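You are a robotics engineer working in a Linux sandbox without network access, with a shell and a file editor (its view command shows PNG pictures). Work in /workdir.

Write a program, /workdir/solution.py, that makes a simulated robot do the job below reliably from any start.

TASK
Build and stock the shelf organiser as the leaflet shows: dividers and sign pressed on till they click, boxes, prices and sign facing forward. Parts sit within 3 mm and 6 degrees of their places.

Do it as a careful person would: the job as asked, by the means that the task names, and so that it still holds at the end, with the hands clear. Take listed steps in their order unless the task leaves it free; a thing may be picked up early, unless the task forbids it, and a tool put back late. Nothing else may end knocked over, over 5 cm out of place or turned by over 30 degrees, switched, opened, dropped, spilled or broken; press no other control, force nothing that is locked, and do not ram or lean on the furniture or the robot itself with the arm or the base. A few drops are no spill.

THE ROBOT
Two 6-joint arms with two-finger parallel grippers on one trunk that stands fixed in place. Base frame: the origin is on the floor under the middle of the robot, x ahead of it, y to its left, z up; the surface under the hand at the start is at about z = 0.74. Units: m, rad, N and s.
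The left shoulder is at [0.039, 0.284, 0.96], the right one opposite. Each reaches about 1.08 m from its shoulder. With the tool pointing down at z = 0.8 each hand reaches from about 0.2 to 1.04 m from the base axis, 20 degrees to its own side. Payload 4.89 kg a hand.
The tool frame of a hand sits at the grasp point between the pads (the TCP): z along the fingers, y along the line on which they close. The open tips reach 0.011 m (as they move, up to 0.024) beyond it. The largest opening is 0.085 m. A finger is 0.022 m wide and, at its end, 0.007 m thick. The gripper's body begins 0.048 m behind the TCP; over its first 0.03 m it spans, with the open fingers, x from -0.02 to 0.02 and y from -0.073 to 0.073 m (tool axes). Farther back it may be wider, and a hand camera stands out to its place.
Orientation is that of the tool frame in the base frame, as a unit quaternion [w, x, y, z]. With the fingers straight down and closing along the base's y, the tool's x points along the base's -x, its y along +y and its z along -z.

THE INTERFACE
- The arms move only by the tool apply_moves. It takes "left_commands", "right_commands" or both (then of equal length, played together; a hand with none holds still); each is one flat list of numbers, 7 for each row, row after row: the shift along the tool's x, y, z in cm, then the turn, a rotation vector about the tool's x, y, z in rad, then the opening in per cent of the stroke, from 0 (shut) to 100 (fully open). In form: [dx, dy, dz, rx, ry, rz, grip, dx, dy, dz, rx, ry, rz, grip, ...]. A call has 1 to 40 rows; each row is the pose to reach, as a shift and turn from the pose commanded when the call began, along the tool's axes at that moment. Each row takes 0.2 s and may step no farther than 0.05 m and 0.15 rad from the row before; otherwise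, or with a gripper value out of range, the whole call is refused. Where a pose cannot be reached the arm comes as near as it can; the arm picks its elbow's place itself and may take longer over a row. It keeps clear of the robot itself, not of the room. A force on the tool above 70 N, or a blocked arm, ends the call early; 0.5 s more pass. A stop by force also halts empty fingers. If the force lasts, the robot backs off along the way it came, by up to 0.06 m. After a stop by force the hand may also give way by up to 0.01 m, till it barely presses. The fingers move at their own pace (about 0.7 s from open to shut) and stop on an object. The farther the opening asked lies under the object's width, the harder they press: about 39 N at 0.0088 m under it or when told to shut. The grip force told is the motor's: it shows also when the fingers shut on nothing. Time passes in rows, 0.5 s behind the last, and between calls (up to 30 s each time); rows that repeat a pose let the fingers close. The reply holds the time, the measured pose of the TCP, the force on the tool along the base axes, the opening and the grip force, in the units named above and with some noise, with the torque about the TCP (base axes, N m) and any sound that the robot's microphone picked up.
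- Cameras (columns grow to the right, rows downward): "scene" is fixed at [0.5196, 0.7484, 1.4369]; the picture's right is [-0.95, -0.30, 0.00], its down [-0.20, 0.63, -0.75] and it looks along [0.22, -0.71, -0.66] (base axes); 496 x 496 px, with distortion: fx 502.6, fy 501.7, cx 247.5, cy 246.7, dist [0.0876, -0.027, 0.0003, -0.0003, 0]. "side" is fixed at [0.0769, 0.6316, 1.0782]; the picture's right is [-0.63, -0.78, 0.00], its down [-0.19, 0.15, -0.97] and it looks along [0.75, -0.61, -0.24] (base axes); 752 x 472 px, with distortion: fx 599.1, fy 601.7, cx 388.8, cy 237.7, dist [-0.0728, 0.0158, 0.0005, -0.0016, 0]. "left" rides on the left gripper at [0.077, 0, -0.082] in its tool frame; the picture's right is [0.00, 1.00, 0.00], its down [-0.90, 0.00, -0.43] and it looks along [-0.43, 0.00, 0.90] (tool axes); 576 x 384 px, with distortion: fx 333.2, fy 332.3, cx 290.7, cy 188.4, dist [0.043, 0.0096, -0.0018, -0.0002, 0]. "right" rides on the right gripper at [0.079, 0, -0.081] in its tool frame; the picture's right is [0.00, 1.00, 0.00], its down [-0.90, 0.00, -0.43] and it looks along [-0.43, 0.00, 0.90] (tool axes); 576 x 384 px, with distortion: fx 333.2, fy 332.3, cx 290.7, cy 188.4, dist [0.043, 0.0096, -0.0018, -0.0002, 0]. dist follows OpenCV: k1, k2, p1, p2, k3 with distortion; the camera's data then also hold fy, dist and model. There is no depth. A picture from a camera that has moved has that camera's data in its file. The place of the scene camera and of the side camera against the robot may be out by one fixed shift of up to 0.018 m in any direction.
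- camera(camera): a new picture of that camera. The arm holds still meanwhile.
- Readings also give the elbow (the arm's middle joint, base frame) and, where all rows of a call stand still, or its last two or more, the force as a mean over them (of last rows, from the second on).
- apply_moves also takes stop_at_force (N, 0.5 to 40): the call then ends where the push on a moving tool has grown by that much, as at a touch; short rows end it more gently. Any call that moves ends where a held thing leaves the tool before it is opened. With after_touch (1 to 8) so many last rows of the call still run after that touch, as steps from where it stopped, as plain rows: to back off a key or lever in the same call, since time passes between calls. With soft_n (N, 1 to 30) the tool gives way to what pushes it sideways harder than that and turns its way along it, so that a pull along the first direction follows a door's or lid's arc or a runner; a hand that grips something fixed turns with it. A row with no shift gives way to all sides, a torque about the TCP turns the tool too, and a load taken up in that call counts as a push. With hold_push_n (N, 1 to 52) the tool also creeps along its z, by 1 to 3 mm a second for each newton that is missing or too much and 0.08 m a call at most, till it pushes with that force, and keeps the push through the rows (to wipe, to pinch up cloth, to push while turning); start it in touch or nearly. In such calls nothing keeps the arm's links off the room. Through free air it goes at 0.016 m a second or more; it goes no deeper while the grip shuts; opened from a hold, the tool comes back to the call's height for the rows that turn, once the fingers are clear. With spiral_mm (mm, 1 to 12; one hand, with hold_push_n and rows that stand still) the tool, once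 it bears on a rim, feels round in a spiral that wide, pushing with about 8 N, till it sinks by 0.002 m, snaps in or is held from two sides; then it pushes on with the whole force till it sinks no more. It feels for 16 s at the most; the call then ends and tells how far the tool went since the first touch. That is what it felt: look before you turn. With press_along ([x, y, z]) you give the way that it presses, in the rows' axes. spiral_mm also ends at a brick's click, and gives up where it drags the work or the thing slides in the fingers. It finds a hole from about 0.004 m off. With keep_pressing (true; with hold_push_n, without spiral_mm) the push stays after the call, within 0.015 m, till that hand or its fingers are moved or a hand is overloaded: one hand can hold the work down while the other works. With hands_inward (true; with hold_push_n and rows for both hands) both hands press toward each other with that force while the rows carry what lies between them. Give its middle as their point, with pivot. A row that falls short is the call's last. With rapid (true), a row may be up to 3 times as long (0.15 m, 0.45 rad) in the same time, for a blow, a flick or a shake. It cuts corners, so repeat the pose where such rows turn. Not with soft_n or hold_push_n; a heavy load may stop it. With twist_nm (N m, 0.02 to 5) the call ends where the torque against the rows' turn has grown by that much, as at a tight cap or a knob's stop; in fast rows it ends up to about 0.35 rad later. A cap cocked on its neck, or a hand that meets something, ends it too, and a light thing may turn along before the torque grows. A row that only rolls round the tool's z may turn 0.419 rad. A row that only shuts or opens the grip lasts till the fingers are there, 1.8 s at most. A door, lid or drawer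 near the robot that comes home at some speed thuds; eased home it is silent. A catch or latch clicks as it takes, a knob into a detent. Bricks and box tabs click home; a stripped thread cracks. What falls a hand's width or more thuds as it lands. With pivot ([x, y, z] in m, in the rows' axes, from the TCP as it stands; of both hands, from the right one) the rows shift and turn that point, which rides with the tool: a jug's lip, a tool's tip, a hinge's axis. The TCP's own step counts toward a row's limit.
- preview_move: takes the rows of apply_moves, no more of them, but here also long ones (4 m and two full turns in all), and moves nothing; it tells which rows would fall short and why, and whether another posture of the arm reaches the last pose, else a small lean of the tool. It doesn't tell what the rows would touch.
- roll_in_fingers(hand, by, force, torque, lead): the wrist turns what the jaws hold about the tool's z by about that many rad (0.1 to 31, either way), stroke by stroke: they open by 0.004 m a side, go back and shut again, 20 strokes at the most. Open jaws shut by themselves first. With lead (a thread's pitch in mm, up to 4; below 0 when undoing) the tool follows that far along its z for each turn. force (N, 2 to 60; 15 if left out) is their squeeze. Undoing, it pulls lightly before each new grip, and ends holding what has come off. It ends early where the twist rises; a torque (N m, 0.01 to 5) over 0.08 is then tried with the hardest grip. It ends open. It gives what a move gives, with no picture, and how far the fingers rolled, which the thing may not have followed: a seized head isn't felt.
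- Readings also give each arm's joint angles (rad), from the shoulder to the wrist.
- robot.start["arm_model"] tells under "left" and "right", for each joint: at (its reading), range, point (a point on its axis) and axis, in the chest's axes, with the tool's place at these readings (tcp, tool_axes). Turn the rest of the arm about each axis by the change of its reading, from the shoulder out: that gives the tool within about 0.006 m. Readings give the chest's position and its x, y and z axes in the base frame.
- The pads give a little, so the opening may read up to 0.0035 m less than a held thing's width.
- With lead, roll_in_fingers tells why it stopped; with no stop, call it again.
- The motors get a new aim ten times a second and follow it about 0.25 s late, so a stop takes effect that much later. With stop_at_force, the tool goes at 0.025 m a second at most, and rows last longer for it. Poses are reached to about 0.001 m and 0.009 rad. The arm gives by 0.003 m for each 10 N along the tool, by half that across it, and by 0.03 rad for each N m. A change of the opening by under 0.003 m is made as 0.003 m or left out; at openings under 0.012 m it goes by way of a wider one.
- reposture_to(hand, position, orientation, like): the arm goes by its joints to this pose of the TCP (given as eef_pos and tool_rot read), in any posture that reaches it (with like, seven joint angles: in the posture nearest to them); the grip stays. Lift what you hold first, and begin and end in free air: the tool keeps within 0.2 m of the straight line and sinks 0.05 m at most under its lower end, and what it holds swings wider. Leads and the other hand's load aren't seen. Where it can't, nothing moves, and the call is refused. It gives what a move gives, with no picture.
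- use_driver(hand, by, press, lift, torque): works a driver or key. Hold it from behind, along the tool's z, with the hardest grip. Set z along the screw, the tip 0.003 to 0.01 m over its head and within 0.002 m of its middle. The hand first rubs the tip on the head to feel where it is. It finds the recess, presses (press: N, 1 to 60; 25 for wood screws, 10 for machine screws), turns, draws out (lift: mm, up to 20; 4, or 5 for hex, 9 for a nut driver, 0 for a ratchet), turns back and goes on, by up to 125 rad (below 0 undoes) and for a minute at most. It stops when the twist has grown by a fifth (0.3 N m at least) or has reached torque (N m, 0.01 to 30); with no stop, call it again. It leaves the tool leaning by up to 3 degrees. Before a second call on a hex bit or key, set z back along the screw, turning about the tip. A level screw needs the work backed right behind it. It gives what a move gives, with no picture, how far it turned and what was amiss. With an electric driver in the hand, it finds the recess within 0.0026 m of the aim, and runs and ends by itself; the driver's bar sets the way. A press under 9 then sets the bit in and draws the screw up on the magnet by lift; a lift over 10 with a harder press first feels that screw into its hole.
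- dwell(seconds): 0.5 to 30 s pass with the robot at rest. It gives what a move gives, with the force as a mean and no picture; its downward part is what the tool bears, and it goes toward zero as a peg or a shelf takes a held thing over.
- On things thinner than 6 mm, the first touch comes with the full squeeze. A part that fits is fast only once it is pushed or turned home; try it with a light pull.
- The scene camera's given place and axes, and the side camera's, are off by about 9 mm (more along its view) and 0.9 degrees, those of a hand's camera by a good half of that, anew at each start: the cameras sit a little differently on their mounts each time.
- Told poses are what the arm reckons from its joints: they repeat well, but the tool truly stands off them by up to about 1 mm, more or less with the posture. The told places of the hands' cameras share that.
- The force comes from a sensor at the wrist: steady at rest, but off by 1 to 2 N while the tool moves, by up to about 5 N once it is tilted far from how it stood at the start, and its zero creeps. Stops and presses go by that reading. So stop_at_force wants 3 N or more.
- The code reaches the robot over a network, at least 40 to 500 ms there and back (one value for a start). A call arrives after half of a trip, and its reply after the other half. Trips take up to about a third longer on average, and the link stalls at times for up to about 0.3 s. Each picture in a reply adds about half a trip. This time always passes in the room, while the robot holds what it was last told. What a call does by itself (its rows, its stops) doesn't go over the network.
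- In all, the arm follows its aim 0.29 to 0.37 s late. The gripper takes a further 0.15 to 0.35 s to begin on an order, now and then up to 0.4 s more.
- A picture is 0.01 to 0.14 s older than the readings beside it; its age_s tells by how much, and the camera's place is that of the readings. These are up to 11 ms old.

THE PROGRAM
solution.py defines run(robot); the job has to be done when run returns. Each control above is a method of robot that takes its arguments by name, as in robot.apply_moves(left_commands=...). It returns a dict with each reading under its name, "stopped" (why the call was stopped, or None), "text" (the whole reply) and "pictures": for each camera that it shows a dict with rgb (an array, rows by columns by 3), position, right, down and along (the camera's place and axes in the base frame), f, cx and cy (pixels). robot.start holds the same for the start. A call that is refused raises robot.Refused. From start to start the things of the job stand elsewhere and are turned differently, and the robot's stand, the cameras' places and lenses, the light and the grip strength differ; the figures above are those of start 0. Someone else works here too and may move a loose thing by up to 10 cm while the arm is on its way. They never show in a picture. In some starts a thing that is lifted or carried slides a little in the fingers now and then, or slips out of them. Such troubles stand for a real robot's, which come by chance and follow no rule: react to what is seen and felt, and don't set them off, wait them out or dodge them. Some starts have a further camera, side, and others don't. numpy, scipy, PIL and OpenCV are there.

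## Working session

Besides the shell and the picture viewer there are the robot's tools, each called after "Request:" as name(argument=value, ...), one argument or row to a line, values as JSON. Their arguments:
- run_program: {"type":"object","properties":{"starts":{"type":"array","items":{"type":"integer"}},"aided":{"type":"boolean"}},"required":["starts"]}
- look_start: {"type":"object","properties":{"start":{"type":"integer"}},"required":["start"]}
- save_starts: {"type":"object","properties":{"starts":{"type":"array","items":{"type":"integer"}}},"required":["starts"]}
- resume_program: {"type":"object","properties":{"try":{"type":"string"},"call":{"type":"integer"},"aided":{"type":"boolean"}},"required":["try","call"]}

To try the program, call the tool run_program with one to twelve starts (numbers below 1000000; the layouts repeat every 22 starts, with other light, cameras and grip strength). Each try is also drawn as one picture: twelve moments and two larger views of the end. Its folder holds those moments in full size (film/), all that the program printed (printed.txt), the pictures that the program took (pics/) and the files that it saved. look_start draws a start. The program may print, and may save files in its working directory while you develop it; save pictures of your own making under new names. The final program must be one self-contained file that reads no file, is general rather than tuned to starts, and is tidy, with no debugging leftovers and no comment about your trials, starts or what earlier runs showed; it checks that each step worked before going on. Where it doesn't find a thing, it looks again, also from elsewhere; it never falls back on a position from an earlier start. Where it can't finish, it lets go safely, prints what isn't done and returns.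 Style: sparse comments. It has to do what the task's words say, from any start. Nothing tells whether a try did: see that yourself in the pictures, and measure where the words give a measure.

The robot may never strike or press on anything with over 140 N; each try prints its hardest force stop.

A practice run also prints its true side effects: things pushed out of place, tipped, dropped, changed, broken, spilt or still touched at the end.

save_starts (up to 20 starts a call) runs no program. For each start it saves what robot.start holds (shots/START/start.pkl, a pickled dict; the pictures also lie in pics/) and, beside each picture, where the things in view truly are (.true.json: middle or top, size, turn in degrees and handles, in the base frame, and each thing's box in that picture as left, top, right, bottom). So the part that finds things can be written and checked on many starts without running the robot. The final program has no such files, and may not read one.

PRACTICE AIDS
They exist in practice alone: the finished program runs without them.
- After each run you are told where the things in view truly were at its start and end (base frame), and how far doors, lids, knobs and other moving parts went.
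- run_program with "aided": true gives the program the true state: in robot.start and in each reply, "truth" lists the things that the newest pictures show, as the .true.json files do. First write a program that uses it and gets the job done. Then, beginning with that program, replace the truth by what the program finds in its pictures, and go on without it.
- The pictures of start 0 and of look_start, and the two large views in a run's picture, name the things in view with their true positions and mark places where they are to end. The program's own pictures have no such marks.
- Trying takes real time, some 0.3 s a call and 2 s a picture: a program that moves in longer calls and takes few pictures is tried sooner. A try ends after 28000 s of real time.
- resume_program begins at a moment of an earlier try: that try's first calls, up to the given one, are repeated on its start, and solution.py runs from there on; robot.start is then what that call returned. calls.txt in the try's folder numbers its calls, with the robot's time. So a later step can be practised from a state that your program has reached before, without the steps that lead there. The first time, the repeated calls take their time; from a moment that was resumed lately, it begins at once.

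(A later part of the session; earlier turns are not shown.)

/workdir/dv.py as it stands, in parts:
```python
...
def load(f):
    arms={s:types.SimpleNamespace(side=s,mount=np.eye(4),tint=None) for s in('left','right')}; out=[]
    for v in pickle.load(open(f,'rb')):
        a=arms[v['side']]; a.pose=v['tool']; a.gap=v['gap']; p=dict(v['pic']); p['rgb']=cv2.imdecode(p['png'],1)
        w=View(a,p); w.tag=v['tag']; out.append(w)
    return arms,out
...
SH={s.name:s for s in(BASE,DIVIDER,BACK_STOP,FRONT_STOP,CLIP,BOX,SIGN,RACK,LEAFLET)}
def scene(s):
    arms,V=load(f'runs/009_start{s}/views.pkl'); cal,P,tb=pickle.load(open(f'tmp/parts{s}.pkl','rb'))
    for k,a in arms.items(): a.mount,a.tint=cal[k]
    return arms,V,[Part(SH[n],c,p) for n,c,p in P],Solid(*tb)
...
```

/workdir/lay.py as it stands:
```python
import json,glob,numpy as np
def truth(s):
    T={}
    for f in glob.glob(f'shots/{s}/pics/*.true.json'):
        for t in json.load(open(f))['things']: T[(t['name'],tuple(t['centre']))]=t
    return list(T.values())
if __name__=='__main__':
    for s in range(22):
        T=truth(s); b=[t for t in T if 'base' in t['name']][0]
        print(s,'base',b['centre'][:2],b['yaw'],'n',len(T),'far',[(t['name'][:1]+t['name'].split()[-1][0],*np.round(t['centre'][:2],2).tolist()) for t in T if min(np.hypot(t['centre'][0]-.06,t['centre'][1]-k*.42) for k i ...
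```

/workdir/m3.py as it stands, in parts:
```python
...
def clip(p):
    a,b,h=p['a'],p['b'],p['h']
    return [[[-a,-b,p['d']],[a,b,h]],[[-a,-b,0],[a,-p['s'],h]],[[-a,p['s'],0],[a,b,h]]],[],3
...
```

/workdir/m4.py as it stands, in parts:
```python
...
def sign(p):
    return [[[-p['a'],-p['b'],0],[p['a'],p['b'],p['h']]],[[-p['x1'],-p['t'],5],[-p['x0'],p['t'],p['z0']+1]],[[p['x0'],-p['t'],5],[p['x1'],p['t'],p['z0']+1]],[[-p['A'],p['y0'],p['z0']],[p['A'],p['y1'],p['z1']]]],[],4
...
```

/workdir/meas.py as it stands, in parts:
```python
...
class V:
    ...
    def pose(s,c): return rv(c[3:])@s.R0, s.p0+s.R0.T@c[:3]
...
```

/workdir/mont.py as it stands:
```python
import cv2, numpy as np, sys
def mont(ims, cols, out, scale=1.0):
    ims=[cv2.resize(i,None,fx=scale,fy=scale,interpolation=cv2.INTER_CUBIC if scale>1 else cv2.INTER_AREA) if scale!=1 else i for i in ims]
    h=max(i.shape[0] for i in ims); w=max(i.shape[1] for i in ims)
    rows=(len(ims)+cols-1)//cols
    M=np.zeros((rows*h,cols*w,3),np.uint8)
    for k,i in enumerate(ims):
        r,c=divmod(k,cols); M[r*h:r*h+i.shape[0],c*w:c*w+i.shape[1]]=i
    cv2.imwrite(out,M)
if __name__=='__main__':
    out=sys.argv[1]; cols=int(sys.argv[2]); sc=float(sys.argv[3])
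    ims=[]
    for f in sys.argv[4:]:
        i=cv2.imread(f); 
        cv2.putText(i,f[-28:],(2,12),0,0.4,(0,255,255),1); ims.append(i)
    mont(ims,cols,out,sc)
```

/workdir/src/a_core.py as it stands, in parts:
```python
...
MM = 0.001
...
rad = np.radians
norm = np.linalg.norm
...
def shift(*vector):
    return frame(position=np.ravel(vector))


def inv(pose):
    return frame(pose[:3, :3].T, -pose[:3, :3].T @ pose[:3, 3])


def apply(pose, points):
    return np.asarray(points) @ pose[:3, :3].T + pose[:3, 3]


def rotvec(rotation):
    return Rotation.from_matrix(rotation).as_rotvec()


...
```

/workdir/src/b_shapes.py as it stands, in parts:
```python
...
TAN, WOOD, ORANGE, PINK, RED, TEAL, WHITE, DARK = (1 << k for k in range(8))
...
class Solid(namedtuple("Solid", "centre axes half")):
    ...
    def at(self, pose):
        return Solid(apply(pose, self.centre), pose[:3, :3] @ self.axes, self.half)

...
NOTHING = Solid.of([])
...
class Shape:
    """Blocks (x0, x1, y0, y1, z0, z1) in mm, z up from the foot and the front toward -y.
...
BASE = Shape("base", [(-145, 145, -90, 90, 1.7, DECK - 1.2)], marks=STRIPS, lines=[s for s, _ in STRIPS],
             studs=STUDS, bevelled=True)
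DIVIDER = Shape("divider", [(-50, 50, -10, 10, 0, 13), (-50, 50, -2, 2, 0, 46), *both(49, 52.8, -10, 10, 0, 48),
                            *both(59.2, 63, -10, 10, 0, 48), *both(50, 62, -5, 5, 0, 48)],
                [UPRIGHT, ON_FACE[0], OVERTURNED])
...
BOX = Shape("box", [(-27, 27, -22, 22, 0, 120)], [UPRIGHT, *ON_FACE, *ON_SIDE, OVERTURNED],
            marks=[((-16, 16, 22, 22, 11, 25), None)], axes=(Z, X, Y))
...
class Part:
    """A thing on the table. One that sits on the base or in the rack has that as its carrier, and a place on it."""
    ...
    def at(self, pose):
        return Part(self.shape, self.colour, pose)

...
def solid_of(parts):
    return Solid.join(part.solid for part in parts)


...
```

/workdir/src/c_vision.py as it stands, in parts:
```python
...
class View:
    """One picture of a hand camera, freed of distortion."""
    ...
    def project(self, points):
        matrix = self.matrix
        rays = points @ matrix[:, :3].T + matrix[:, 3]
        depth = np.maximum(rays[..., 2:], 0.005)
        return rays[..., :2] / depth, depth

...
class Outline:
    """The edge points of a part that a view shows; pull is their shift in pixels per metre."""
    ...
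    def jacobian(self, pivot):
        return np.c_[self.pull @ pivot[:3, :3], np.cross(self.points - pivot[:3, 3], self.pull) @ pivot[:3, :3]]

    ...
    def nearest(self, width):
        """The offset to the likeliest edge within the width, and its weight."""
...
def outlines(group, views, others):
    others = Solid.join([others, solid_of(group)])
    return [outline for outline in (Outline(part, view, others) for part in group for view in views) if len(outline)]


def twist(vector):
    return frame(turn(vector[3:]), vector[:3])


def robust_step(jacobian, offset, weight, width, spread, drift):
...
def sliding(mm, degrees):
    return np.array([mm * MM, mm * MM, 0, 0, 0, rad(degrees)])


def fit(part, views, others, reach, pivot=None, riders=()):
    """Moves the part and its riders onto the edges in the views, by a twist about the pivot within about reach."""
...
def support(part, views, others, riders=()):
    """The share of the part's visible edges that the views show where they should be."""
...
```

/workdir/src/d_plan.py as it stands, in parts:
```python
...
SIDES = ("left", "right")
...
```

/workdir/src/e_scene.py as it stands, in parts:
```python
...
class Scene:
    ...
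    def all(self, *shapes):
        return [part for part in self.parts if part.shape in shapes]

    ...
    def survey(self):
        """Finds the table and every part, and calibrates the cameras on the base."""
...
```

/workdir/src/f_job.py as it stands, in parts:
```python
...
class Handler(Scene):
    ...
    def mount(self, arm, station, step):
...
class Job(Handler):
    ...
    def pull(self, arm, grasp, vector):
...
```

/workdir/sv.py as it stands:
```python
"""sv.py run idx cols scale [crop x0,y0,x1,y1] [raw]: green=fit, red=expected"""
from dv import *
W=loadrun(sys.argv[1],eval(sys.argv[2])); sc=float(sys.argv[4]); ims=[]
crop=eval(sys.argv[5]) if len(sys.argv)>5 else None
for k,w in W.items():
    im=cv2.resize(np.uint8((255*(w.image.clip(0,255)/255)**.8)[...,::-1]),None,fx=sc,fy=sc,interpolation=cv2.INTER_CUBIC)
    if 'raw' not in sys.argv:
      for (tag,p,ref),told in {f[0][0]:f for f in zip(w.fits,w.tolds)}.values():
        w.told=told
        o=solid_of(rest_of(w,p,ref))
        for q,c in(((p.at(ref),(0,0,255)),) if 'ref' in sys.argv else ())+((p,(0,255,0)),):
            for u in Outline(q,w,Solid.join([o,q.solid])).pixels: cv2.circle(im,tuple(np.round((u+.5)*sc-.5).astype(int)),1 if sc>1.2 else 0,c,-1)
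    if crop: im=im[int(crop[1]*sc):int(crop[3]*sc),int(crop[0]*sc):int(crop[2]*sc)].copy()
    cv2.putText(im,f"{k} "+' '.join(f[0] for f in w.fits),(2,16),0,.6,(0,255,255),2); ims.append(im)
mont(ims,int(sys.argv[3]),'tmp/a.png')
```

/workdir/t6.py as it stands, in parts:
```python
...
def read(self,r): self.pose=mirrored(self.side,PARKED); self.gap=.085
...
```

```bash
cd /workdir && sed -n 60,80p t6.py; ls tmp/survey*; (time python3 t6.py 'range(0,9)' > tmp/t6a.txt) 2>&1 | grep real & python3 t6.py 'range(9,18)' > tmp/t6b.txt; wait; cat tmp/t6a.txt tmp/t6b.txt | cut -c1-330
```

```text
    try: job.work(); job.withdraw()
    except Exception: LOG.insert(0,'FAIL '+traceback.format_exc()[-400:])
    __builtins__.print(s,f'cpu {time.time()-t0:.0f} sim {sum(a.rows for a in job.arms.values())*.2:.0f}',' '.join(LOG)[:600])
tmp/survey.py
tmp/survey11.pkl
tmp/survey12.pkl
tmp/survey13.pkl
tmp/survey14.pkl
tmp/survey15.pkl
tmp/survey16.pkl
tmp/survey17.pkl
real	3m4.640s
0 cpu 29 sim 1063 D30.0/188 PULL[-180. -160.]['orange box', 'orange price clip'] bo:r0 pr:r0 find D30.0/35 PULL[-0. 60.][] find D0.8/3 di:l0 di:r60 di:r15 di:l60 di:l15 di:l0 di:l60 di:l0 di:l60 di:l0 ba:l15 ba:l0 ba:l0 fr:r15 fr:l15 fr:l0 bo:r0 pr:r15 pr:r0 pr:r0 pr:r0 bo:r0 bo:r0 bo:r0 bo:l55 bo:r15 bo:r0 bo:r0 si:r40 si:r0
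1 cpu 19 sim 912 D1.2/3 di:l0 di:l60 di:l0 di:l60 di:l0 di:l0 di:l60 di:l15 ba:l0 ba:l0 ba:l0 fr:l0 fr:l0 fr:l0 pr:r0 pr:r0 pr:r0 pr:l0 bo:l45 bo:r15 bo:l15 bo:r0 si:r45 bo:r45 bo:r15 si:r0 si:l0
2 cpu 18 sim 984 D2.3/6 di:l30 di:l60 di:l0 di:l60 di:l0 di:l60 di:l0 di:l60 di:l15 ba:l0 ba:l15 ba:l30 fr:l0 fr:l0 fr:l0 pr:r45 pr:l15 pr:l0 pr:r0 bo:r30 bo:r15 bo:r15 bo:r30 bo:r0 bo:r15 bo:r0 si:r40 si:l45
3 cpu 19 sim 943 D2.1/5 di:l60 di:l60 di:l0 di:l60 di:l0 di:l0 di:l15 di:l60 di:l0 ba:l0 ba:l15 ba:l30 fr:l0 fr:l0 fr:l0 pr:r15 pr:r30 pr:l0 pr:r0 bo:l15 bo:r30 bo:r15 bo:l0 bo:r15 bo:r0 si:r40 si:l30
4 cpu 16 sim 947 D30.0/42 PULL[-60.  80.][] find D1.3/4 di:l60 di:l0 di:l0 di:l60 di:l45 di:l0 di:l0 di:l60 di:l0 ba:l15 (nosv) ba:l0 ba:l0 fr:l0 fr:l0 fr:l30 pr:r15 pr:l15 pr:r15 bo:r0 pr:l15 bo:l30 bo:l0 bo:l15 bo:r0 bo:l15 bo:r30 bo:r0 si:r45
5 cpu 25 sim 992 D30.0/33 PULL[-40.  -0.][] find D0.8/2 di:l15 di:l0 di:l60 di:l0 di:l60 di:l0 di:l15 di:l60 di:l0 ba:l15 ba:l0 ba:l0 fr:l0 fr:l0 fr:l0 pr:l0 pr:l15 pr:r15 bo:r15 bo:l15 bo:l45 bo:r0 bo:r0 bo:l15 si:r30 bo:r30 bo:l0 bo:r15 si:r15
6 cpu 18 sim 880 D30.0/126 PULL[-120.   20.][] find D0.2/1 di:l60 di:l0 di:l0 di:l15 di:l60 di:l0 di:l60 di:l15 ba:l0 ba:l0 ba:l0 fr:l0 fr:l0 fr:l15 pr:r15 pr:r0 pr:r15 bo:r0 bo:r0 bo:r15 bo:r0 si:r40 bo:r30 bo:r0 bo:l15 si:r15
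7 cpu 17 sim 948 D1.3/3 di:l60 di:l60 di:l15 di:l60 di:l0 di:l60 di:l0 di:l0 ba:l0 ba:l0 ba:l15 fr:l0 fr:l0 fr:l0 pr:l0 pr:r0 pr:r15 pr:r0 bo:l30 bo:l15 bo:r30 bo:r15 bo:r15 bo:r0 si:r40 si:l30
8 cpu 23 sim 973 D30.0/100 PULL[-140.   20.][] find D0.6/2 di:l0 di:l60 di:l60 di:l15 di:l60 di:l0 di:l0 di:l60 di:l0 ba:l15 ba:l0 ba:l0 fr:l0 fr:l0 fr:l0 pr:r15 pr:r15 pr:l0 bo:r0 pr:r15 bo:r15 bo:r0 bo:r0 bo:r15 bo:r0 si:r40 bo:r45 bo:r0 si:r15
9 cpu 22 sim 969 D30.0/128 PULL[-120.   40.]['orange box'] bo:r0 find D2.2/4 di:l60 di:l0 di:l60 di:l60 di:l0 di:l60 di:l15 di:l0 di:r30 ba:l0 ba:l0 ba:r15 fr:l0 fr:l15 fr:r30 pr:r15 pr:r15 pr:r0 pr:r0 bo:r0 bo:r0 bo:r0 bo:r0 bo:r0 bo:r0 si:r40 si:r0
10 cpu 18 sim 1040 D1.3/3 di:l15 di:l60 di:l0 di:l60 di:l0 di:l0 di:l60 di:l0 di:l15 di:l60 di:l15 ba:l0 ba:l15 ba:l15 fr:l0 fr:l0 fr:l0 pr:r15 pr:r15 pr:r15 pr:r15 pr:r0 bo:r30 bo:l45 bo:r15 bo:r30 bo:l15 bo:r15 bo:r0 si:r0 si:l30
11 cpu 27 sim 985 D30.0/34 PULL[-60. -20.][] find D0.8/2 di:l60 di:l15 di:l60 di:l0 di:l60 di:l0 di:l60 di:l0 ba:l0 ba:l0 ba:l15 fr:l0 fr:l0 fr:l0 pr:l0 pr:r0 bo:r0 bo:l0 pr:r0 bo:r30 bo:l0 bo:l15 bo:r30 si:r30 bo:r45 bo:r15 bo:r0 si:r45
12 cpu 15 sim 891 D1.0/4 di:l60 di:l0 di:l60 di:l0 di:l60 di:l15 di:l60 di:l15 ba:l15 ba:r15 ba:r15 fr:l0 fr:l0 fr:l0 pr:r0 pr:r0 pr:r0 bo:r30 bo:r15 bo:r0 bo:r15 bo:r30 bo:r0 bo:r0 si:r45
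13 cpu 18 sim 1100 D30.0/189 PULL[-80.  60.]['teal box', 'orange box', 'divider'] bo:r0 bo:l0 di:l0 find D1.7/7 di:l60 di:l15 di:l0 di:l60 di:l60 di:l15 di:l60 di:l15 di:l0 di:l0 ba:l15 ba:l0 ba:l0 fr:l30 fr:l15 fr:l0 pr:r15 pr:r15 pr:r30 pr:r0 pr:l15 bo:r0 bo:r0 bo:l0 bo:r15 bo:r0 bo:r15 bo:r30 si:r40 si:r0
14 cpu 19 sim 912 D30.0/187 PULL[-160.   20.]['teal box'] bo:l0 find D0.8/2 di:l15 di:l15 di:l60 di:l0 di:l60 di:l0 di:l60 di:l0 ba:l15 ba:l0 ba:l0 fr:l0 fr:l0 fr:l0 pr:r15 pr:r30 pr:l15 bo:r0 si:r40 pr:r15 bo:r30 bo:r0 bo:r0 bo:r30 bo:r0 bo:r0 si:r0
15 cpu 18 sim 995 D30.0/38 PULL[-40. -20.][] find D1.7/4 bo:l45 di:l60 di:l0 di:l30 di:l60 di:l0 di:l60 di:l15 di:l60 di:l0 di:l0 ba:l0 ba:l15 ba:l15 fr:l30 (nosv) fr:l0 fr:l30 pr:r15 pr:r30 (sv0.3) pr:l0 pr:r15 pr:l45 bo:l0 bo:r15 bo:r0 bo:r30 bo:r15 bo:r0 si:r45
16 cpu 14 sim 1000 D30.0/66 PULL[-20. -20.][] find D1.6/7 di:l15 di:l60 di:l0 di:l60 di:l0 di:l60 di:l0 ba:l0 ba:l0 ba:l0 fr:l30 fr:l15 fr:l15 pr:r30 pr:r15 pr:l15 pr:r0 pr:l15 bo:r15 bo:r15 bo:l0 si:r40 bo:r55 bo:r15 bo:r0 bo:l15 bo:l30 si:r15
17 cpu 20 sim 782 FAIL File "src/f_job.py", line 434, in work
    if self.proceed():
       ~~~~~~~~~~~~^^
  File "src/f_job.py", line 419, in proceed
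    self.advance(steps[0])
    ~~~~~~~~~~~~^^^^^^^^^^
  File "src/f_job.py", line 364, in advance
    if part is not parts[0] and gaps(part.solid, np.array([UPRIGHT, shift(0, 0, -0.04)]), place).min() < -MM:
                   ~~~~~^^^
IndexError: list index out of range
 find find find find find find find find find find find find find find find find find find find find find find find D30.0/94 PULL[-120.   20.]['teal price clip'] pr:l0 find find find find find fi
```

```bash
cd /workdir && awk '/=== step 15/,/=== step 16/' runs/013_start13/log.txt | cut -c1-170 | sed -n 9,34p; sed -n 1,30p runs/013_start17/log.txt | cut -c1-140
```

```text
[613 1315s] hold v134 v135 [-0.  -0.5  0.5][-0.1 -0.7 -0. ] 0.75 
[618 1325s] lower force [-0.3  0.4  0.8]
[622 1328s] base v136 [-0.2 -0.1 -0.3] 0.78 0.06 
[622 1328s] base v137 [0.  2.5 0.9] 0.83 0.15 
[622 1328s] done v136 v137 [ 1.7  0.7 -0.6][ 0.   0.  -0.2] 0.92 orange box TRUE [1.8 0.3 0. ] yaw 0.0 tilt 0
[626 1342s] base v138 [0.1 0.9 0. ] 0.87 0.06 
[626 1342s] done v136 v137 v138 [ 1.8  0.8 -0.4][ 0.  0. -0.] 0.91 orange box TRUE [1.8 0.3 0. ] yaw 0.0 tilt 0
the orange box is not in its place; trying again
[626 1342s] leg orange box [0.773 0.06  0.812] [('r', 'x54', [-0.0, -0.0, 1.0], [0.77, 0.06], 0.0)]
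[630 1354s] seen v139 [ 1.2 -1.6  0. ][-0.   0.  -0.4] 0.78 
[633 1360s] grip 0.0532 0.054
the right hand has no free way; trying again
[636 1365s] hold v140 [-2.6  0.3  0.3][ 0.1 -0.3  0.1] 0.86 
[638 1371s] down force [-1.3 -0.2  0.5]
[641 1374s] seen v141 [-0.1  2.2  0. ][-0. -0. -0.] 0.88 
[641 1374s] leg orange box [0.773 0.062 0.812] [('l', 'y44', [-0.0, -0.0, 1.0], [0.77, 0.06], 0.0)]
[645 1387s] seen v142 [-1.2  2.3 -0. ][-0. -0. -0.] 0.82 
[648 1392s] grip 0.0432 0.044
[654 1410s] base v143 [-0.4  0.3  0.1] 0.78 0.08 
[654 1410s] base v144 [2.4 1.  0.5] 0.88 0.23 
[654 1410s] hold v143 v144 [-0.8 -0.6  1.2][ 0.2  0.1 -0. ] 0.72 
[654 1410s] hold v143 v144 [-1.  -0.6  1.8][0.3 0.2 0.1] 0.71 
[654 1410s] hold v143 v144 [-1.  -0.6  1.9][0.3 0.3 0.1] 0.71 
[659 1419s] lower force [ 0.3 -0.2  0. ]
[663 1422s] base v145 [-0.   0.   0.4] 0.83 0.07 
[663 1422s] base v146 [2.3 1.  0.2] 0.89 0.23 
[57 165s] audit v22 v23 v24 [-3.8  3.4 -0. ][0.  0.  0.6] 0.62 teal box 
[57 165s] audit v22 v23 v24 [-0.3 -1.4 -0. ][-0.   0.   0.1] 0.33 teal box 
[57 165s] audit v22 v23 v24 [ 0.1 -0.7  0. ][ 0.  -0.  -0.4] 0.61 orange box 
[57 165s] audit v22 v23 v24 [-0.1  3.3  0. ][ 0.  -0.   0.8] 0.88 pink price clip 
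[57 165s] found v22 v23 v24 sign [ 0.949 -0.137  0.834] [ 0.   -0.01  1.  ] 0.71
[68 203s] audit v22 v23 v25 v26 v27 [ 0.8 -0.3  0. ][-0.  -0.   0.2] 0.65 pink box 
[68 203s] audit v22 v23 v24 v25 v26 v27 [-2.   1.7 -0. ][ 0.  -0.   3.8] 0.39 teal box 
[68 203s] audit v22 v23 v24 v25 v26 v27 [ 0.1 -3.7  0. ][0.  0.  0.8] 0.52 orange box 
[68 203s] audit v22 v23 v24 v25 v26 v27 [-0.1  3.3  0. ][ 0.  -0.   0.8] 0.85 pink price clip 
[68 203s] found v22 v23 v24 v25 v26 v27 sign [ 0.95  -0.137  0.832] [-0.  0.  1.] 0.63
[79 250s] audit v28 v29 v30 [-0.3  0.4 -0. ][ 0.   0.  -0.1] 0.54 sign 
[79 250s] audit v28 v29 v30 [ 2.8 -4.6  0. ][-0.  -0.  -0.9] 0.63 orange box 
[79 250s] found v28 v29 v30 teal box [ 1.019 -0.149  0.798] [-0.01 -0.    1.  ] 0.63
[87 294s] audit v28 v29 v30 v31 v32 v33 [ 0.5  0.8 -0. ][ 0.  -0.  -0.6] 0.61 sign 
[87 294s] audit v28 v30 v31 v32 v33 [-0.2 -0.6  0. ][ 0.  -0.  -0.2] 0.63 pink box 
[87 294s] audit v28 v29 v30 v31 v32 v33 [ 0.9 -4.4  0. ][-0.   0.  -0.5] 0.65 orange box 
[87 294s] found v28 v29 v30 v31 v32 v33 teal box [ 1.021 -0.148  0.8  ] [-0. -0. -1.] 0.68
[98 357s] audit v35 v36 v37 [ 1.4 -0.6 -0. ][ 0.  -0.  -0.7] 0.70 pink box 
[98 357s] audit v35 v36 v37 [ 1.4 -2.7  0. ][ 0.  -0.  -0.5] 0.71 orange box 
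[98 357s] audit v35 v36 [-1.6 -0.   1.1][-0.   0.1 -0. ] 0.65 divider 
[98 357s] audit v35 v36 v37 [3.4 1.3 0. ][ 0.   0.  -0.9] 0.80 teal price clip 
[98 357s] found v35 v36 v37 pink price clip [ 0.65  -0.019  0.758] [0. 0. 1.] 0.72
[107 394s] audit v35 v36 v37 v38 v39 v40 [ 1.9 -0.6  0. ][ 0.   0.  -0.8] 0.60 pink box 
[107 394s] audit v35 v36 v37 v38 v39 [ 1.4 -2.7  0. ][ 0.  -0.  -0.5] 0.65 orange box 
[107 394s] audit v35 v36 v38 v40 [-1.6 -0.   1.1][-0.   0.1 -0. ] 0.66 divider 
[107 394s] audit v35 v36 v37 v38 v39 v40 [1.5 1.3 0. ][-0.  0.  0.] 0.72 teal price clip 
[107 394s] found v35 v36 v37 v38 v39 v40 pink price clip [ 0.649 -0.019  0.758] [-0.01 -0.11  0.99] 0.59
[114 424s] audit v41 v42 [ 2.5 -0.  -1. ][0.  0.6 0. ] 0.75 divider 
[114 424s] audit v41 v42 v43 [-0.2  1.8 -0.2][0.  0.1 0.6] 0.54 pink price clip 
[114 424s] found v41 v42 v43 teal price clip [0.667 0.079 0.76 ] [-0.  0.  1.] 0.83
```

```bash
cd /workdir && python3 sv.py 013_start17 '[23,26,29,32,36,39]' 3 0.75
```

```text
(no output)
```

View /workdir/tmp/a.png

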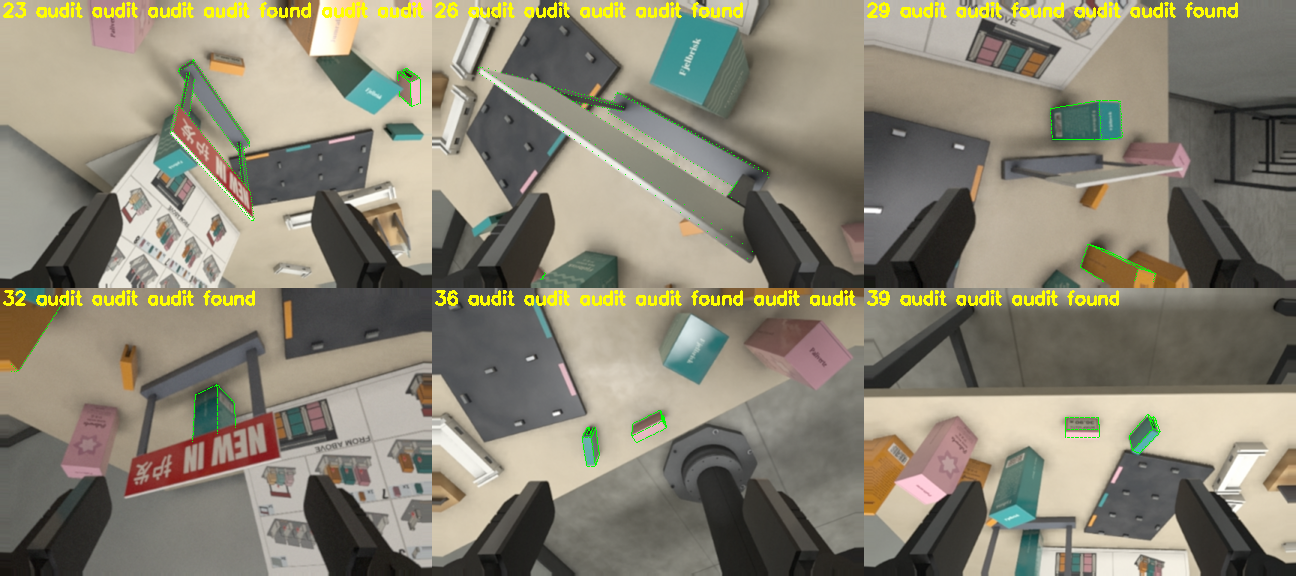

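```bash
cd /workdir && cat > cal.py <<'E'
"""reference mounts from all views of a run, against the survey's"""
from dv import *
import copy
def bundle(views_by_epoch,arms,widths=(6,4,3,2,2,1.5)):
    """epochs: list of (parts(list of groups), views)"""
    for width in widths:
        rows=[];offs=[];ws=[];n=12+6*sum(len(g) for g,_,_ in views_by_epoch);k=12;piv=[]
        for groups,views,others in views_by_epoch:
            for group in groups:
                pivot=shift(group[0].middle); piv.append((group,pivot,k))
                for o in outlines(group,views,others):
                    J=np.zeros((len(o),n)); a=6*(o.view.arm.side=='right'); J[:,a:a+6]=-o.jacobian(o.view.camera); J[:,k:k+6]=o.jacobian(pivot)
                    d,w=o.nearest(width); rows.append(J);offs.append(d);ws.append(w)
                k+=6
        spread=np.r_[[.01]*12,np.tile(sliding(20,5),(n-12)//6)]
        st=robust_step(np.concatenate(rows),np.concatenate(offs),np.concatenate(ws),width,spread,0)
        for i,s in enumerate(SIDES): arms[s].mount=arms[s].mount@twist(st[6*i:6*i+6])
        for group,pivot,k in piv:
            for p in group: p.pose=pivot@twist(st[k:k+6])@inv(pivot)@p.pose
def md(m): return f"{(m[:3,3]/MM).round(1)} {np.degrees(rotvec(m[:3,:3])).round(2)}"
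def load_all(run):
    raw=pickle.load(open(f'runs/{run}/views.pkl','rb')); sv=pickle.load(open(f'runs/{run}/survey.pkl','rb'))
    arms={s:types.SimpleNamespace(side=s,mount=sv['arms'][s][0],tint=sv['arms'][s][1]) for s in SIDES}
    def view(k):
        v=raw[k]; a=arms[v['side']]; a.pose=v['tool']; a.gap=v['gap']; p=dict(v['pic']); p['rgb']=cv2.imdecode(p['png'],1); w=View(a,p); w.n=k; return w
    return raw,sv,arms,view
if __name__=='__main__':
  for run in sys.argv[1:]:
    raw,sv,arms,view=load_all(run); m0={s:a.mount for s,a in arms.items()}
    ks=[k for k,v in enumerate(raw) if any(f[0]=='base' for f in v.get('fits',[]))]
    eps=[]
    for chunk in np.array_split(ks,len(ks)//8):
        st=raw[chunk[0]]['state']; P=[Part(SH[n],c,p) for n,c,p,_ in st['parts']]; base=P[0]
        div=[p for p,m in zip(P,st['more']) if m[0]==0 and p.shape is DIVIDER]
        st=raw[chunk[-1]]['state']; Q=[Part(SH[n],c,p) for n,c,p,_ in st['parts'] if p is not None and n not in('base','divider')]
        eps.append(([[base]+div],[view(k) for k in chunk],solid_of(Q)))
    P=[Part(SH[n],c,p) for n,c,p,_ in sv['parts'] if p is not None]
    eps.append(([[P[0]]],[view(k) for k in range(22)],solid_of(P[1:])))
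    s0=[round(support(g[0][0],v,o,g[0][1:]),2) for g,v,o in eps]
    bundle(eps,arms)
    print(run,s0,'->',[round(support(g[0][0],v,o,g[0][1:]),2) for g,v,o in eps])
    for s in SIDES: print(' ',s,'survey',md(m0[s]),'ref',md(arms[s].mount))
    pickle.dump({s:a.mount for s,a in arms.items()},open(f'tmp/ref_{run}.pkl','wb'))
E
python3 cal.py 013_start17 013_start15 013_start13 013_start12 2>&1 | sed 's/np.float64//g' | cut -c1-230
```

```text
013_start17 [(0.47), (0.26), (0.5), (0.47), (0.35), (0.34), (0.45), (0.63), (0.57), (0.55), (0.76)] -> [(0.58), (0.89), (0.85), (0.87), (0.75), (0.6), (0.68), (0.76), (0.73), (0.6), (0.83)]
  left survey [2.5 0.8 5.9] [-0.59  0.58  0.26] ref [3.7 4.6 7.5] [-0.53  0.53  0.24]
  right survey [0.6 0.7 6.9] [-0.09  0.15  0.62] ref [0.7 0.1 6.3] [-0.16  0.14  0.53]
013_start15 [(0.49), (0.57), (0.67), (0.38), (0.4), (0.54), (0.54), (0.5), (0.61), (0.66)] -> [(0.67), (0.76), (0.87), (0.72), (0.79), (0.74), (0.78), (0.82), (0.78), (0.82)]
  left survey [ 0.5  3.3 -5.9] [ 0.09  0.31 -0.11] ref [ 1.3  2.8 -5.9] [ 0.08  0.28 -0.07]
  right survey [ 6.5 -0.5  8.9] [ 0.16 -0.21 -0.24] ref [ 6.3 -2.   7.6] [ 0.23 -0.13 -0.23]
013_start13 [(0.5), (0.62), (0.63), (0.61), (0.37), (0.55), (0.58), (0.58), (0.53), (0.74)] -> [(0.62), (0.8), (0.85), (0.84), (0.72), (0.71), (0.76), (0.69), (0.69), (0.9)]
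  left survey [-2.9  4.   3.9] [-0.05 -0.08  0.23] ref [-1.8  4.   3.7] [-0.02 -0.2   0.17]
  right survey [ 0.7  1.9 -6. ] [ 0.2  -0.08 -0.17] ref [ 0.4 -0.9 -6.6] [ 0.03 -0.12 -0.22]
013_start12 [(0.57), (0.75), (0.85), (0.86), (0.77), (0.49), (0.7), (0.76), (0.68), (0.96)] -> [(0.66), (0.82), (0.86), (0.87), (0.81), (0.84), (0.86), (0.81), (0.82), (0.99)]
  left survey [  1.4  -5.2 -17. ] [-0.29  0.01 -0.02] ref [  1.3  -5.1 -16.6] [-0.32  0.07 -0.07]
  right survey [-3.6  0.3 -3.6] [-0.28 -0.26 -0.35] ref [-4.5 -0.1 -3.9] [-0.35 -0.17 -0.43]
```

```bash
cd /workdir && cat > cal2.py <<'E'
from cal import *
for run in sys.argv[1:]:
    raw,sv,arms,view=load_all(run); m0={s:a.mount for s,a in arms.items()}; ref=pickle.load(open(f'tmp/ref_{run}.pkl','rb'))
    V=[view(k) for k in range(22)]
    def show(tag,P): print(' ',tag,*[md(inv(ref[s])@arms[s].mount) for s in SIDES],np.round([support(p,V,solid_of([q for q in P if q is not p])) for p in P if p.shape in(BASE,BOX,DIVIDER)],2))
    def fresh():
        for s in SIDES: arms[s].mount=m0[s]
        return [Part(SH[n],c,p) for n,c,p,_ in sv['parts'] if p is not None]
    print(run); P=fresh(); show('start',P)
    bundle([([[P[0]]],V,solid_of(P[1:]))],arms); show('base ',P)
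    P=fresh(); G=[p for p in P if p.shape in(BASE,BOX,DIVIDER)]
    t=time.time(); bundle([([[p] for p in G],V,solid_of([p for p in P if p not in G]))],arms); show('all  ',P); print(time.time()-t)
E
python3 cal2.py 013_start17 013_start15 013_start13 013_start12 2>&1 | cut -c1-230
```

```text
013_start17
  start [-1.1 -3.7 -1.7] [-0.07  0.04  0.01] [-0.2  0.7  0.6] [0.07 0.   0.09] [0.76 0.83 0.7  0.76 0.88 0.35 0.77 0.78 0.77 0.67]
  base  [ 1.8 -4.1  0.6] [-0.35 -0.26 -0.12] [ 0.3  1.4 -0.5] [ 0.21 -0.06 -0.01] [0.85 0.81 0.75 0.68 0.69 0.28 0.56 0.56 0.5  0.56]
  all   [ 0.2 -3.6 -0.2] [-0.07 -0.16  0.02] [ 0.3 -2.2 -0.4] [ 0.   -0.08  0.02] [0.83 0.9  0.83 0.8  0.92 0.78 0.76 0.77 0.86 0.73]
3.7389841079711914
013_start15
  start [-0.8  0.5 -0. ] [ 0.01  0.03 -0.04] [0.3 1.5 1.3] [-0.08 -0.07 -0.01] [0.66 0.67 0.54 0.82 0.65 0.88 0.83 0.78 0.84 0.77 0.71]
  base  [-0.7  0.6  0.3] [-0.02  0.04 -0.06] [2.5 0.  0.1] [-0.15 -0.38 -0.07] [0.9  0.7  0.7  0.83 0.65 0.6  0.59 0.79 0.87 0.8  0.69]
  all   [-0.3  1.2  0.5] [ 0.05 -0.01 -0.07] [1.4 1.6 0.6] [ 0.03 -0.23 -0.1 ] [0.92 0.75 0.74 0.84 0.86 0.95 0.95 0.83 0.88 0.83 0.82]
4.818915128707886
013_start13
  start [-1.2  0.   0.2] [-0.03  0.12  0.06] [0.3 2.8 0.6] [0.17 0.04 0.05] [0.74 0.86 0.77 0.73 0.66 0.93 0.69 0.87 0.85 0.73 0.73]
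  base  [-1.3 -0.1 -0.2] [-0.08  0.26  0.04] [1.3 1.8 0.3] [ 0.11 -0.13 -0.01] [0.9  0.83 0.79 0.77 0.72 0.89 0.68 0.75 0.78 0.73 0.79]
  all   [-0.7  0.2 -0.1] [0.01 0.13 0.03] [0.2 1.4 0.2] [ 0.1  -0.03 -0.03] [0.91 0.89 0.8  0.81 0.79 0.92 0.81 0.87 0.85 0.84 0.87]
3.278380870819092
013_start12
  start [ 0.1 -0.1 -0.4] [ 0.03 -0.06  0.04] [0.9 0.3 0.3] [ 0.07 -0.09  0.08] [0.96 0.86 0.85 0.86 0.88 0.91 0.94 0.83 0.84 0.82 0.8 ]
  base  [-0.4 -0.2 -0.5] [0.01 0.03 0.04] [ 1.7 -0.2 -0.1] [ 0.04 -0.23  0.05] [0.99 0.88 0.85 0.89 0.83 0.87 0.91 0.82 0.8  0.76 0.81]
  all   [0.8 0.7 0.1] [ 0.13 -0.11 -0.05] [0.4 0.6 0.4] [ 0.16 -0.05  0.09] [0.99 0.89 0.87 0.93 0.89 0.94 0.97 0.85 0.87 0.83 0.81]
5.500444412231445
```

```bash
cd /workdir && cat > cal3.py <<'E'
from cal import *
def pairs(raw,view):
    out=[]
    ks=[k for k,v in enumerate(raw) if any(f[0]=='base' for f in v.get('fits',[]))]
    ps=[k for k in ks if k+1 in ks and raw[k]['side']!=raw[k+1]['side'] and any(f[0]=='done' for f in raw[k].get('fits',[])) and any(f[0]=='done' for f in raw[k+1].get('fits',[]))]
    for k in ps[::2]:
        st=raw[k+1]['state']; P=[Part(SH[n],c,p) for n,c,p,_ in st['parts']]; near=[f for f in raw[k]['fits'] if f[0]=='done'][0][3][:3,3]
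        idx=[0]+[i for i,(p,m) in enumerate(zip(P,st['more'])) if m[0]==0 and p.shape is DIVIDER]
        o=solid_of([p for i,p in enumerate(P) if i not in idx and p.pose is not None]); r={}
        for j in (k,k+1):
            b,*rd=[P[i].at(P[i].pose) for i in idx]; v=view(j); fit(b,[v],o,np.array([6*MM,6*MM,1.5*MM,0,0,rad(1.5)]),shift(near),rd)
            r[v.arm.side]=(b.pose@inv(P[0].pose)@shift(near))[:3,3]
        out.append((r['left']-r['right'])/MM)
    return np.array(out)
if __name__=='__main__':
  for run in sys.argv[1:]:
    raw,sv,arms,view=load_all(run); V=[view(k) for k in range(22)]; print(run)
    def show(tag): d=pairs(raw,view); print(' ',tag,d.mean(0).round(1),d.std(0).round(1),*[md(arms[s].mount) for s in SIDES])
    show('start'); P=[Part(SH[n],c,p) for n,c,p,_ in sv['parts'] if p is not None]; G=[p for p in P if p.shape in(BASE,BOX,DIVIDER)]
    for _ in range(2): bundle([([[p] for p in G],V,solid_of([p for p in P if p not in G]))],arms); show('all  ')
E
python3 cal3.py 013_start17 013_start15 013_start13 013_start12 2>&1 | cut -c1-230
```

```text
013_start17
  start [-3.7  0.1  0.1] [0.6 1.2 0.8] [2.5 0.8 5.9] [-0.59  0.58  0.26] [0.6 0.7 6.9] [-0.09  0.15  0.62]
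  all   [-2.9  1.3 -0.3] [1.  1.2 0.8] [3.8 0.9 7.3] [-0.6   0.37  0.26] [ 1.  -2.1  6. ] [-0.16  0.07  0.55]
  all   [-2.8  1.3 -0.3] [1.  1.2 0.9] [3.8 1.  7.3] [-0.6   0.37  0.26] [ 1.3 -2.3  6. ] [-0.17  0.05  0.54]
013_start15
  start [-2.4 -1.  -0.3] [1.1 1.8 0.4] [ 0.5  3.3 -5.9] [ 0.09  0.31 -0.11] [ 6.5 -0.5  8.9] [ 0.16 -0.21 -0.24]
  all   [-1.6 -1.2 -0.6] [1.1 1.5 0.5] [ 1.   4.  -5.4] [ 0.13  0.27 -0.14] [ 7.6 -0.4  8.2] [ 0.26 -0.37 -0.33]
  all   [-1.6 -1.2 -0.6] [1.1 1.5 0.5] [ 1.   4.  -5.4] [ 0.13  0.27 -0.14] [ 7.6 -0.4  8.2] [ 0.26 -0.37 -0.33]
013_start13
  start [-1.  -1.2 -0.4] [0.9 0.6 0.5] [-2.9  4.   3.9] [-0.05 -0.08  0.23] [ 0.7  1.9 -6. ] [ 0.2  -0.08 -0.17]
  all   [-0.4 -0.9 -0.2] [0.6 0.9 0.4] [-2.5  4.1  3.6] [-0.01 -0.07  0.2 ] [ 0.6  0.5 -6.3] [ 0.13 -0.16 -0.25]
  all   [-0.4 -0.9 -0.2] [0.6 0.9 0.4] [-2.5  4.1  3.6] [-0.01 -0.07  0.2 ] [ 0.6  0.5 -6.3] [ 0.13 -0.16 -0.25]
013_start12
  start [-0.4 -0.8  0.3] [0.8 0.4 0.6] [  1.4  -5.2 -17. ] [-0.29  0.01 -0.02] [-3.6  0.3 -3.6] [-0.28 -0.26 -0.35]
  all   [-0.3 -0.8  0.1] [0.7 0.5 0.5] [  2.2  -4.5 -16.5] [-0.19 -0.04 -0.12] [-4.1  0.6 -3.5] [-0.19 -0.22 -0.34]
  all   [-0.3 -0.8  0.1] [0.7 0.5 0.5] [  2.2  -4.5 -16.5] [-0.19 -0.04 -0.12] [-4.1  0.6 -3.5] [-0.19 -0.22 -0.34]
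```

```bash
cd /workdir && cat > fg.py <<'E'
from cal import *
PADS=Shape('pads',[(-11,11,42.6,49.6,-26.5,11),(-11,11,-49.6,-42.6,-26.5,11)])
ims=[]
for run,ks in(('013_start17',(2,)),('013_start12',(2,))):
    raw,sv,arms,view=load_all(run)
    for k in ks:
        v=view(k); print(v.gap); sc=3
        im=cv2.resize(np.uint8((255*(v.image.clip(0,255)/255)**.55)[...,::-1]),None,fx=sc,fy=sc,interpolation=cv2.INTER_CUBIC)
        for u in v.project(apply(v.tool,PADS.edges))[0]: cv2.circle(im,tuple(np.round((u+.5)*sc-.5).astype(int)),1,(0,255,0),-1)
        ims+= [im[190*sc:,40*sc:240*sc],im[190*sc:,340*sc:540*sc]]
mont(ims,2,'tmp/a.png')
E
python3 fg.py
```

```text
0.0851
0.0852
```

View /workdir/tmp/a.png

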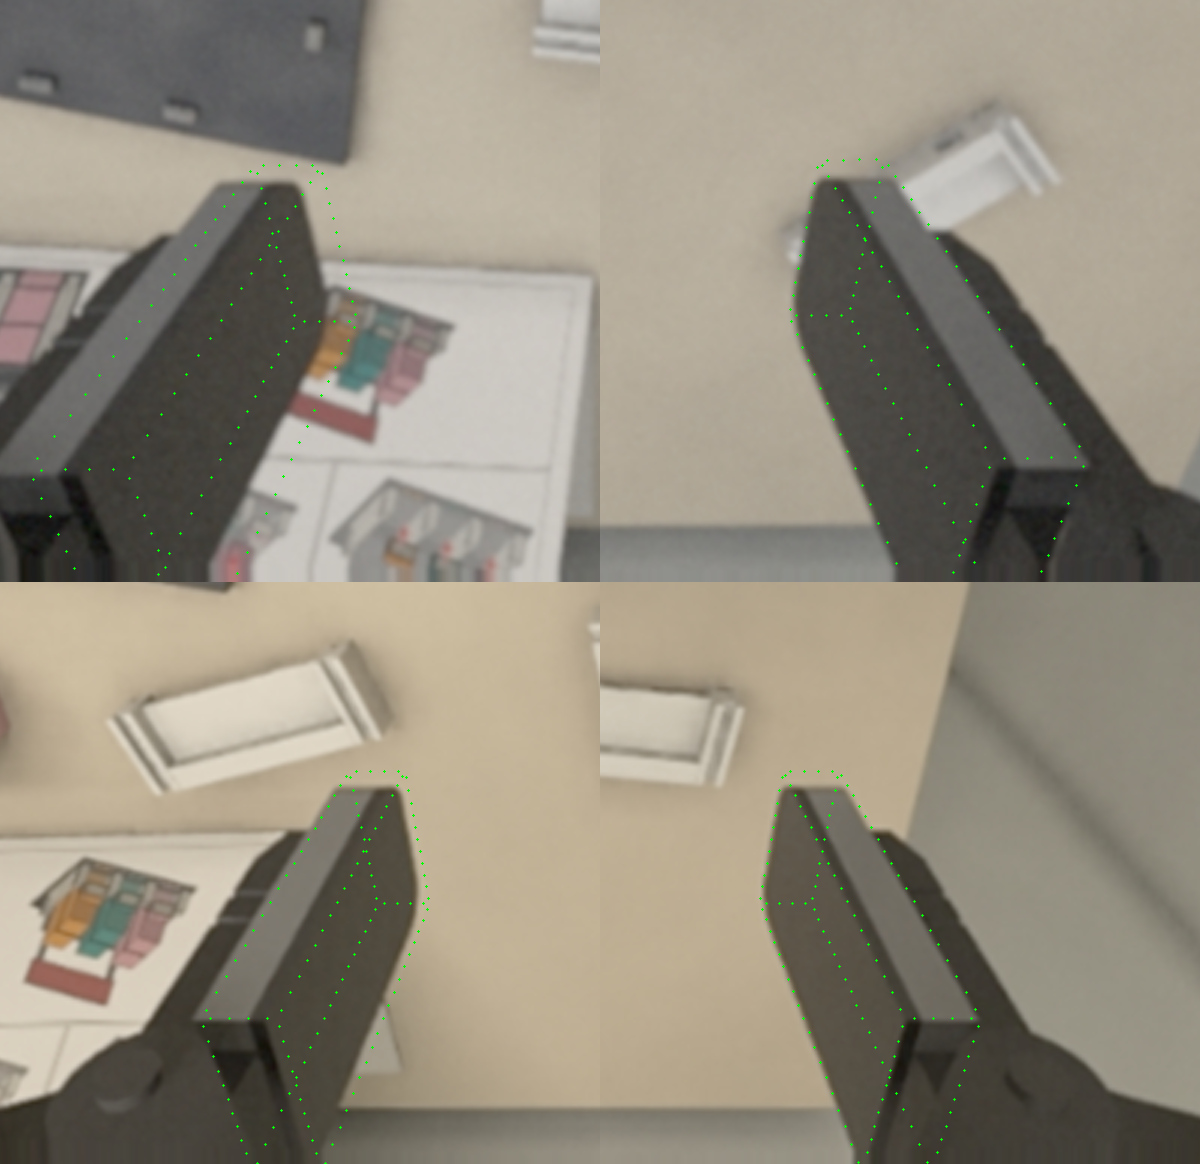

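```bash
cd /workdir && cat > fg2.py <<'E'
from cal import *
import os
out=[]
def get():
    for s in range(11):
        arms,V,P,tb=scene(s); yield f'009_{s}',arms,V,P
    for run in('011_start11','011_start14','011_start16','013_start12','013_start13','013_start15','013_start17'):
        raw,sv,arms,view=load_all(run); yield run,arms,[view(k) for k in range(22)],[Part(SH[n],c,p) for n,c,p,_ in sv['parts'] if p is not None]
for name,arms,V,P in get():
    G=[p for p in P if p.shape in(BASE,BOX,DIVIDER)]
    bundle([([[p] for p in G],V,solid_of([p for p in P if p not in G]))],arms)
    for s in SIDES:
        vs=[v for v in V if v.arm.side==s]; w=copy.copy(vs[0]); w.image=np.median([v.image for v in vs],0).astype(np.float32); w.__dict__.pop('colours',None)
        out.append((name,s,arms[s].mount,w.image.astype(np.float16),w.tool,w.told,w.lens,w.inside,w.gap))
pickle.dump(out,open('tmp/pads.pkl','wb'))
E
time python3 fg2.py; cat > fg3.py <<'E'
from cal import *
D=pickle.load(open('tmp/pads.pkl','rb')); VS=[]
for name,s,m,im,tool,told,lens,inside,gap in D:
    w=View.__new__(View); w.arm=types.SimpleNamespace(side=s,mount=m); w.image,w.tool,w.told,w.lens,w.inside,w.gap=im.astype(np.float32),tool,told,lens,inside,gap; w.name=name; VS.append(w)
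    w.sees=lambda p,s,w=w:((w.project(p)[0]>8)&(w.project(p)[0]<np.array([567,375]))).all(1)
def lines(q):
    L=[(11,11,q[0],q[0],-24,6),(11,11,q[1],q[1],-24,6),(-11,-11,q[2],q[2],-8,7),(-8,8,q[2],q[2],q[3],q[3]),(11,11,44.5,49,q[4],q[4]),(11,11,43.5,48.5,q[5],q[5])]
    return L
def shape(L): return Shape('pads',[(-1,1,-1,1,-1,1)],lines=L+[(a,b,-d,-c,e,f) for a,b,c,d,e,f in L])
def only_lines(S):
    k=norm(S.edges,axis=1)>.01; S.edges,S.ways,S.rims=S.edges[k],S.ways[k],S.rims[k]; return S
q=np.array([49.6,43.9,42.6,11,-26.5,8.5]); axis=[1,1,1,2,2,2]
for it in range(4):
    S=only_lines(shape(lines(q))); T=[];R=[];sc=[]
    for w in VS:
        p=Part(S,DARK,w.tool); fit(p,[w],NOTHING,np.r_[[6*MM]*3,[0,0,rad(.3)]],w.tool); T.append((inv(w.tool)@p.pose)[:3,3]/MM); sc.append(support(p,[w],NOTHING)); w.fit=p.pose
    T=np.array(T); print('offset mean',T.mean(0).round(2),'sd',T.std(0).round(2),'score',np.mean(sc).round(2),np.min(sc).round(2))
    for i in range(6):
        r=[]
        for w,t in zip(VS,T):
            o=Outline(Part(only_lines(shape(lines(q)[i:i+1])),DARK,w.fit@shift(-0*T.mean(0)*MM)),w,NOTHING); d,wt=o.nearest(3)
            loc=apply(inv(w.fit),o.points); g=(o.pull@w.fit[:3,axis[i]])*(np.sign(loc[:,1]) if axis[i]==1 else 1)
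            r.append(np.median(d/g)/MM)
        print('  line',i,q[i].round(2),np.median(r).round(2),np.std(r).round(2),end=';'); q[i]+=np.median(r)
    print()
print(q.round(2)); print(T.round(1).tolist())
E
python3 fg3.py
```

```text
offset mean [-0.06  0.1  -0.55] sd [0.76 0.55 0.52] score 0.61 0.6
  line 0 49.6 -0.59 0.04;  line 1 43.9 0.04 0.05;  line 2 42.6 -0.04 0.05;  line 3 11.0 -0.04 0.05;
real	1m11.642s
user	1m17.688s
sys	0m2.196s
Traceback (most recent call last):
  File "/workdir/fg3.py", line 21, in <module>
    o=Outline(Part(only_lines(shape(lines(q)[i:i+1])),DARK,w.fit@shift(-0*T.mean(0)*MM)),w,NOTHING); d,wt=o.nearest(3)
                                                                                                          ~~~~~~~~~^^^
  File "src/c_vision.py", line 144, in nearest
    strength = self.contrast(offsets[None])
  File "src/c_vision.py", line 137, in contrast
    profile = cv2.remap(self.view.image, grid.reshape(len(self), -1, 2), None, cv2.INTER_LINEAR,
                                         ~~~~~~~~~~~~^^^^^^^^^^^^^^^^^^
ValueError: cannot reshape array of size 0 into shape (0,newaxis,2)
```

```bash
cd /workdir && python3 - <<'E'
s=open('fg3.py').read()
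s=s.replace("w,NOTHING); d,wt=o.nearest(3)","w,NOTHING)\n            if not len(o): continue\n            d,wt=o.nearest(3)")
open('fg3.py','w').write(s)
E
python3 fg3.py | cut -c1-900
```

```text
offset mean [-0.06  0.1  -0.55] sd [0.76 0.55 0.52] score 0.61 0.6
  line 0 49.6 -0.59 0.04;  line 1 43.9 0.04 0.05;  line 2 42.6 -0.04 0.05;  line 3 11.0 -0.04 0.05;  line 4 -26.5 -0.03 0.07;  line 5 8.5 -1.18 0.15;
offset mean [-0.05  0.12 -0.55] sd [0.76 0.55 0.52] score 0.9 0.87
  line 0 49.01 0.0 0.02;  line 1 43.94 0.01 0.02;  line 2 42.56 -0.0 0.03;  line 3 10.96 -0.02 0.06;  line 4 -26.53 0.0 0.06;  line 5 7.32 -0.01 0.1;
offset mean [-0.06  0.12 -0.54] sd [0.76 0.55 0.52] score 0.9 0.88
  line 0 49.01 0.0 0.02;  line 1 43.94 0.0 0.02;  line 2 42.56 0.0 0.03;  line 3 10.94 0.0 0.06;  line 4 -26.53 -0.0 0.06;  line 5 7.31 -0.0 0.1;
offset mean [-0.06  0.12 -0.54] sd [0.76 0.55 0.52] score 0.9 0.88
  line 0 49.02 0.0 0.02;  line 1 43.94 0.0 0.02;  line 2 42.56 0.0 0.03;  line 3 10.94 -0.0 0.06;  line 4 -26.53 0.0 0.06;  line 5 7.31 0.0 0.1;
[ 49.02  43.95  42.56  10.94 -26.53   7.31]
[[0.2, -0.7, 0.1], [-0.8, 0.3, -1.0], [0.2, 0.3, -1.4], [0.5, 0.4, 0.6], [0.4, -0.2, 0.1], [0.0, -0.8, -1.0], [0.2, 0.5, -0.0], [-0.1, -0.3, -0.2], [0.1, 0.2, -0.2], [0.2, -0.6, -0.9], [-0.6, -0.0, -0.8], [-0.7, 0.3, -0.1], [0.3, 0.1, -0.4], [0.1, -0.8, -0.9], [0.3, 1.5, -1.1], [0.5, 0.8, -0.4], [0.4, 0.5, -0.7], [-0.0, -0.2, -0.7], [-0.6, -0.3, 0.1], [-0.9, 0.5, -1.2], [-0.2, -0.5, -1.0], [-0.2, 0.2, -0.3], [-0.0, -0.1, -0.2], [-0.7, 0.4, -0.4], [-2.0, 0.6, -1.0], [-0.8, 1.4, 0.6], [-0.0, 0.4, -1.1], [-0.4, 0.1, -0.5], [0.5, 0.3, -1.1], [0.3, 0.8, -1.3], [0.1, -0.7, -0.8], [-0.1, 0.4, -0.4], [-0.7, -0.4, -0.7], [-1.5, 0.5, 0.1], [2.1, -0.5, -1.3], [2.0, -0.1, -0.2]]
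```

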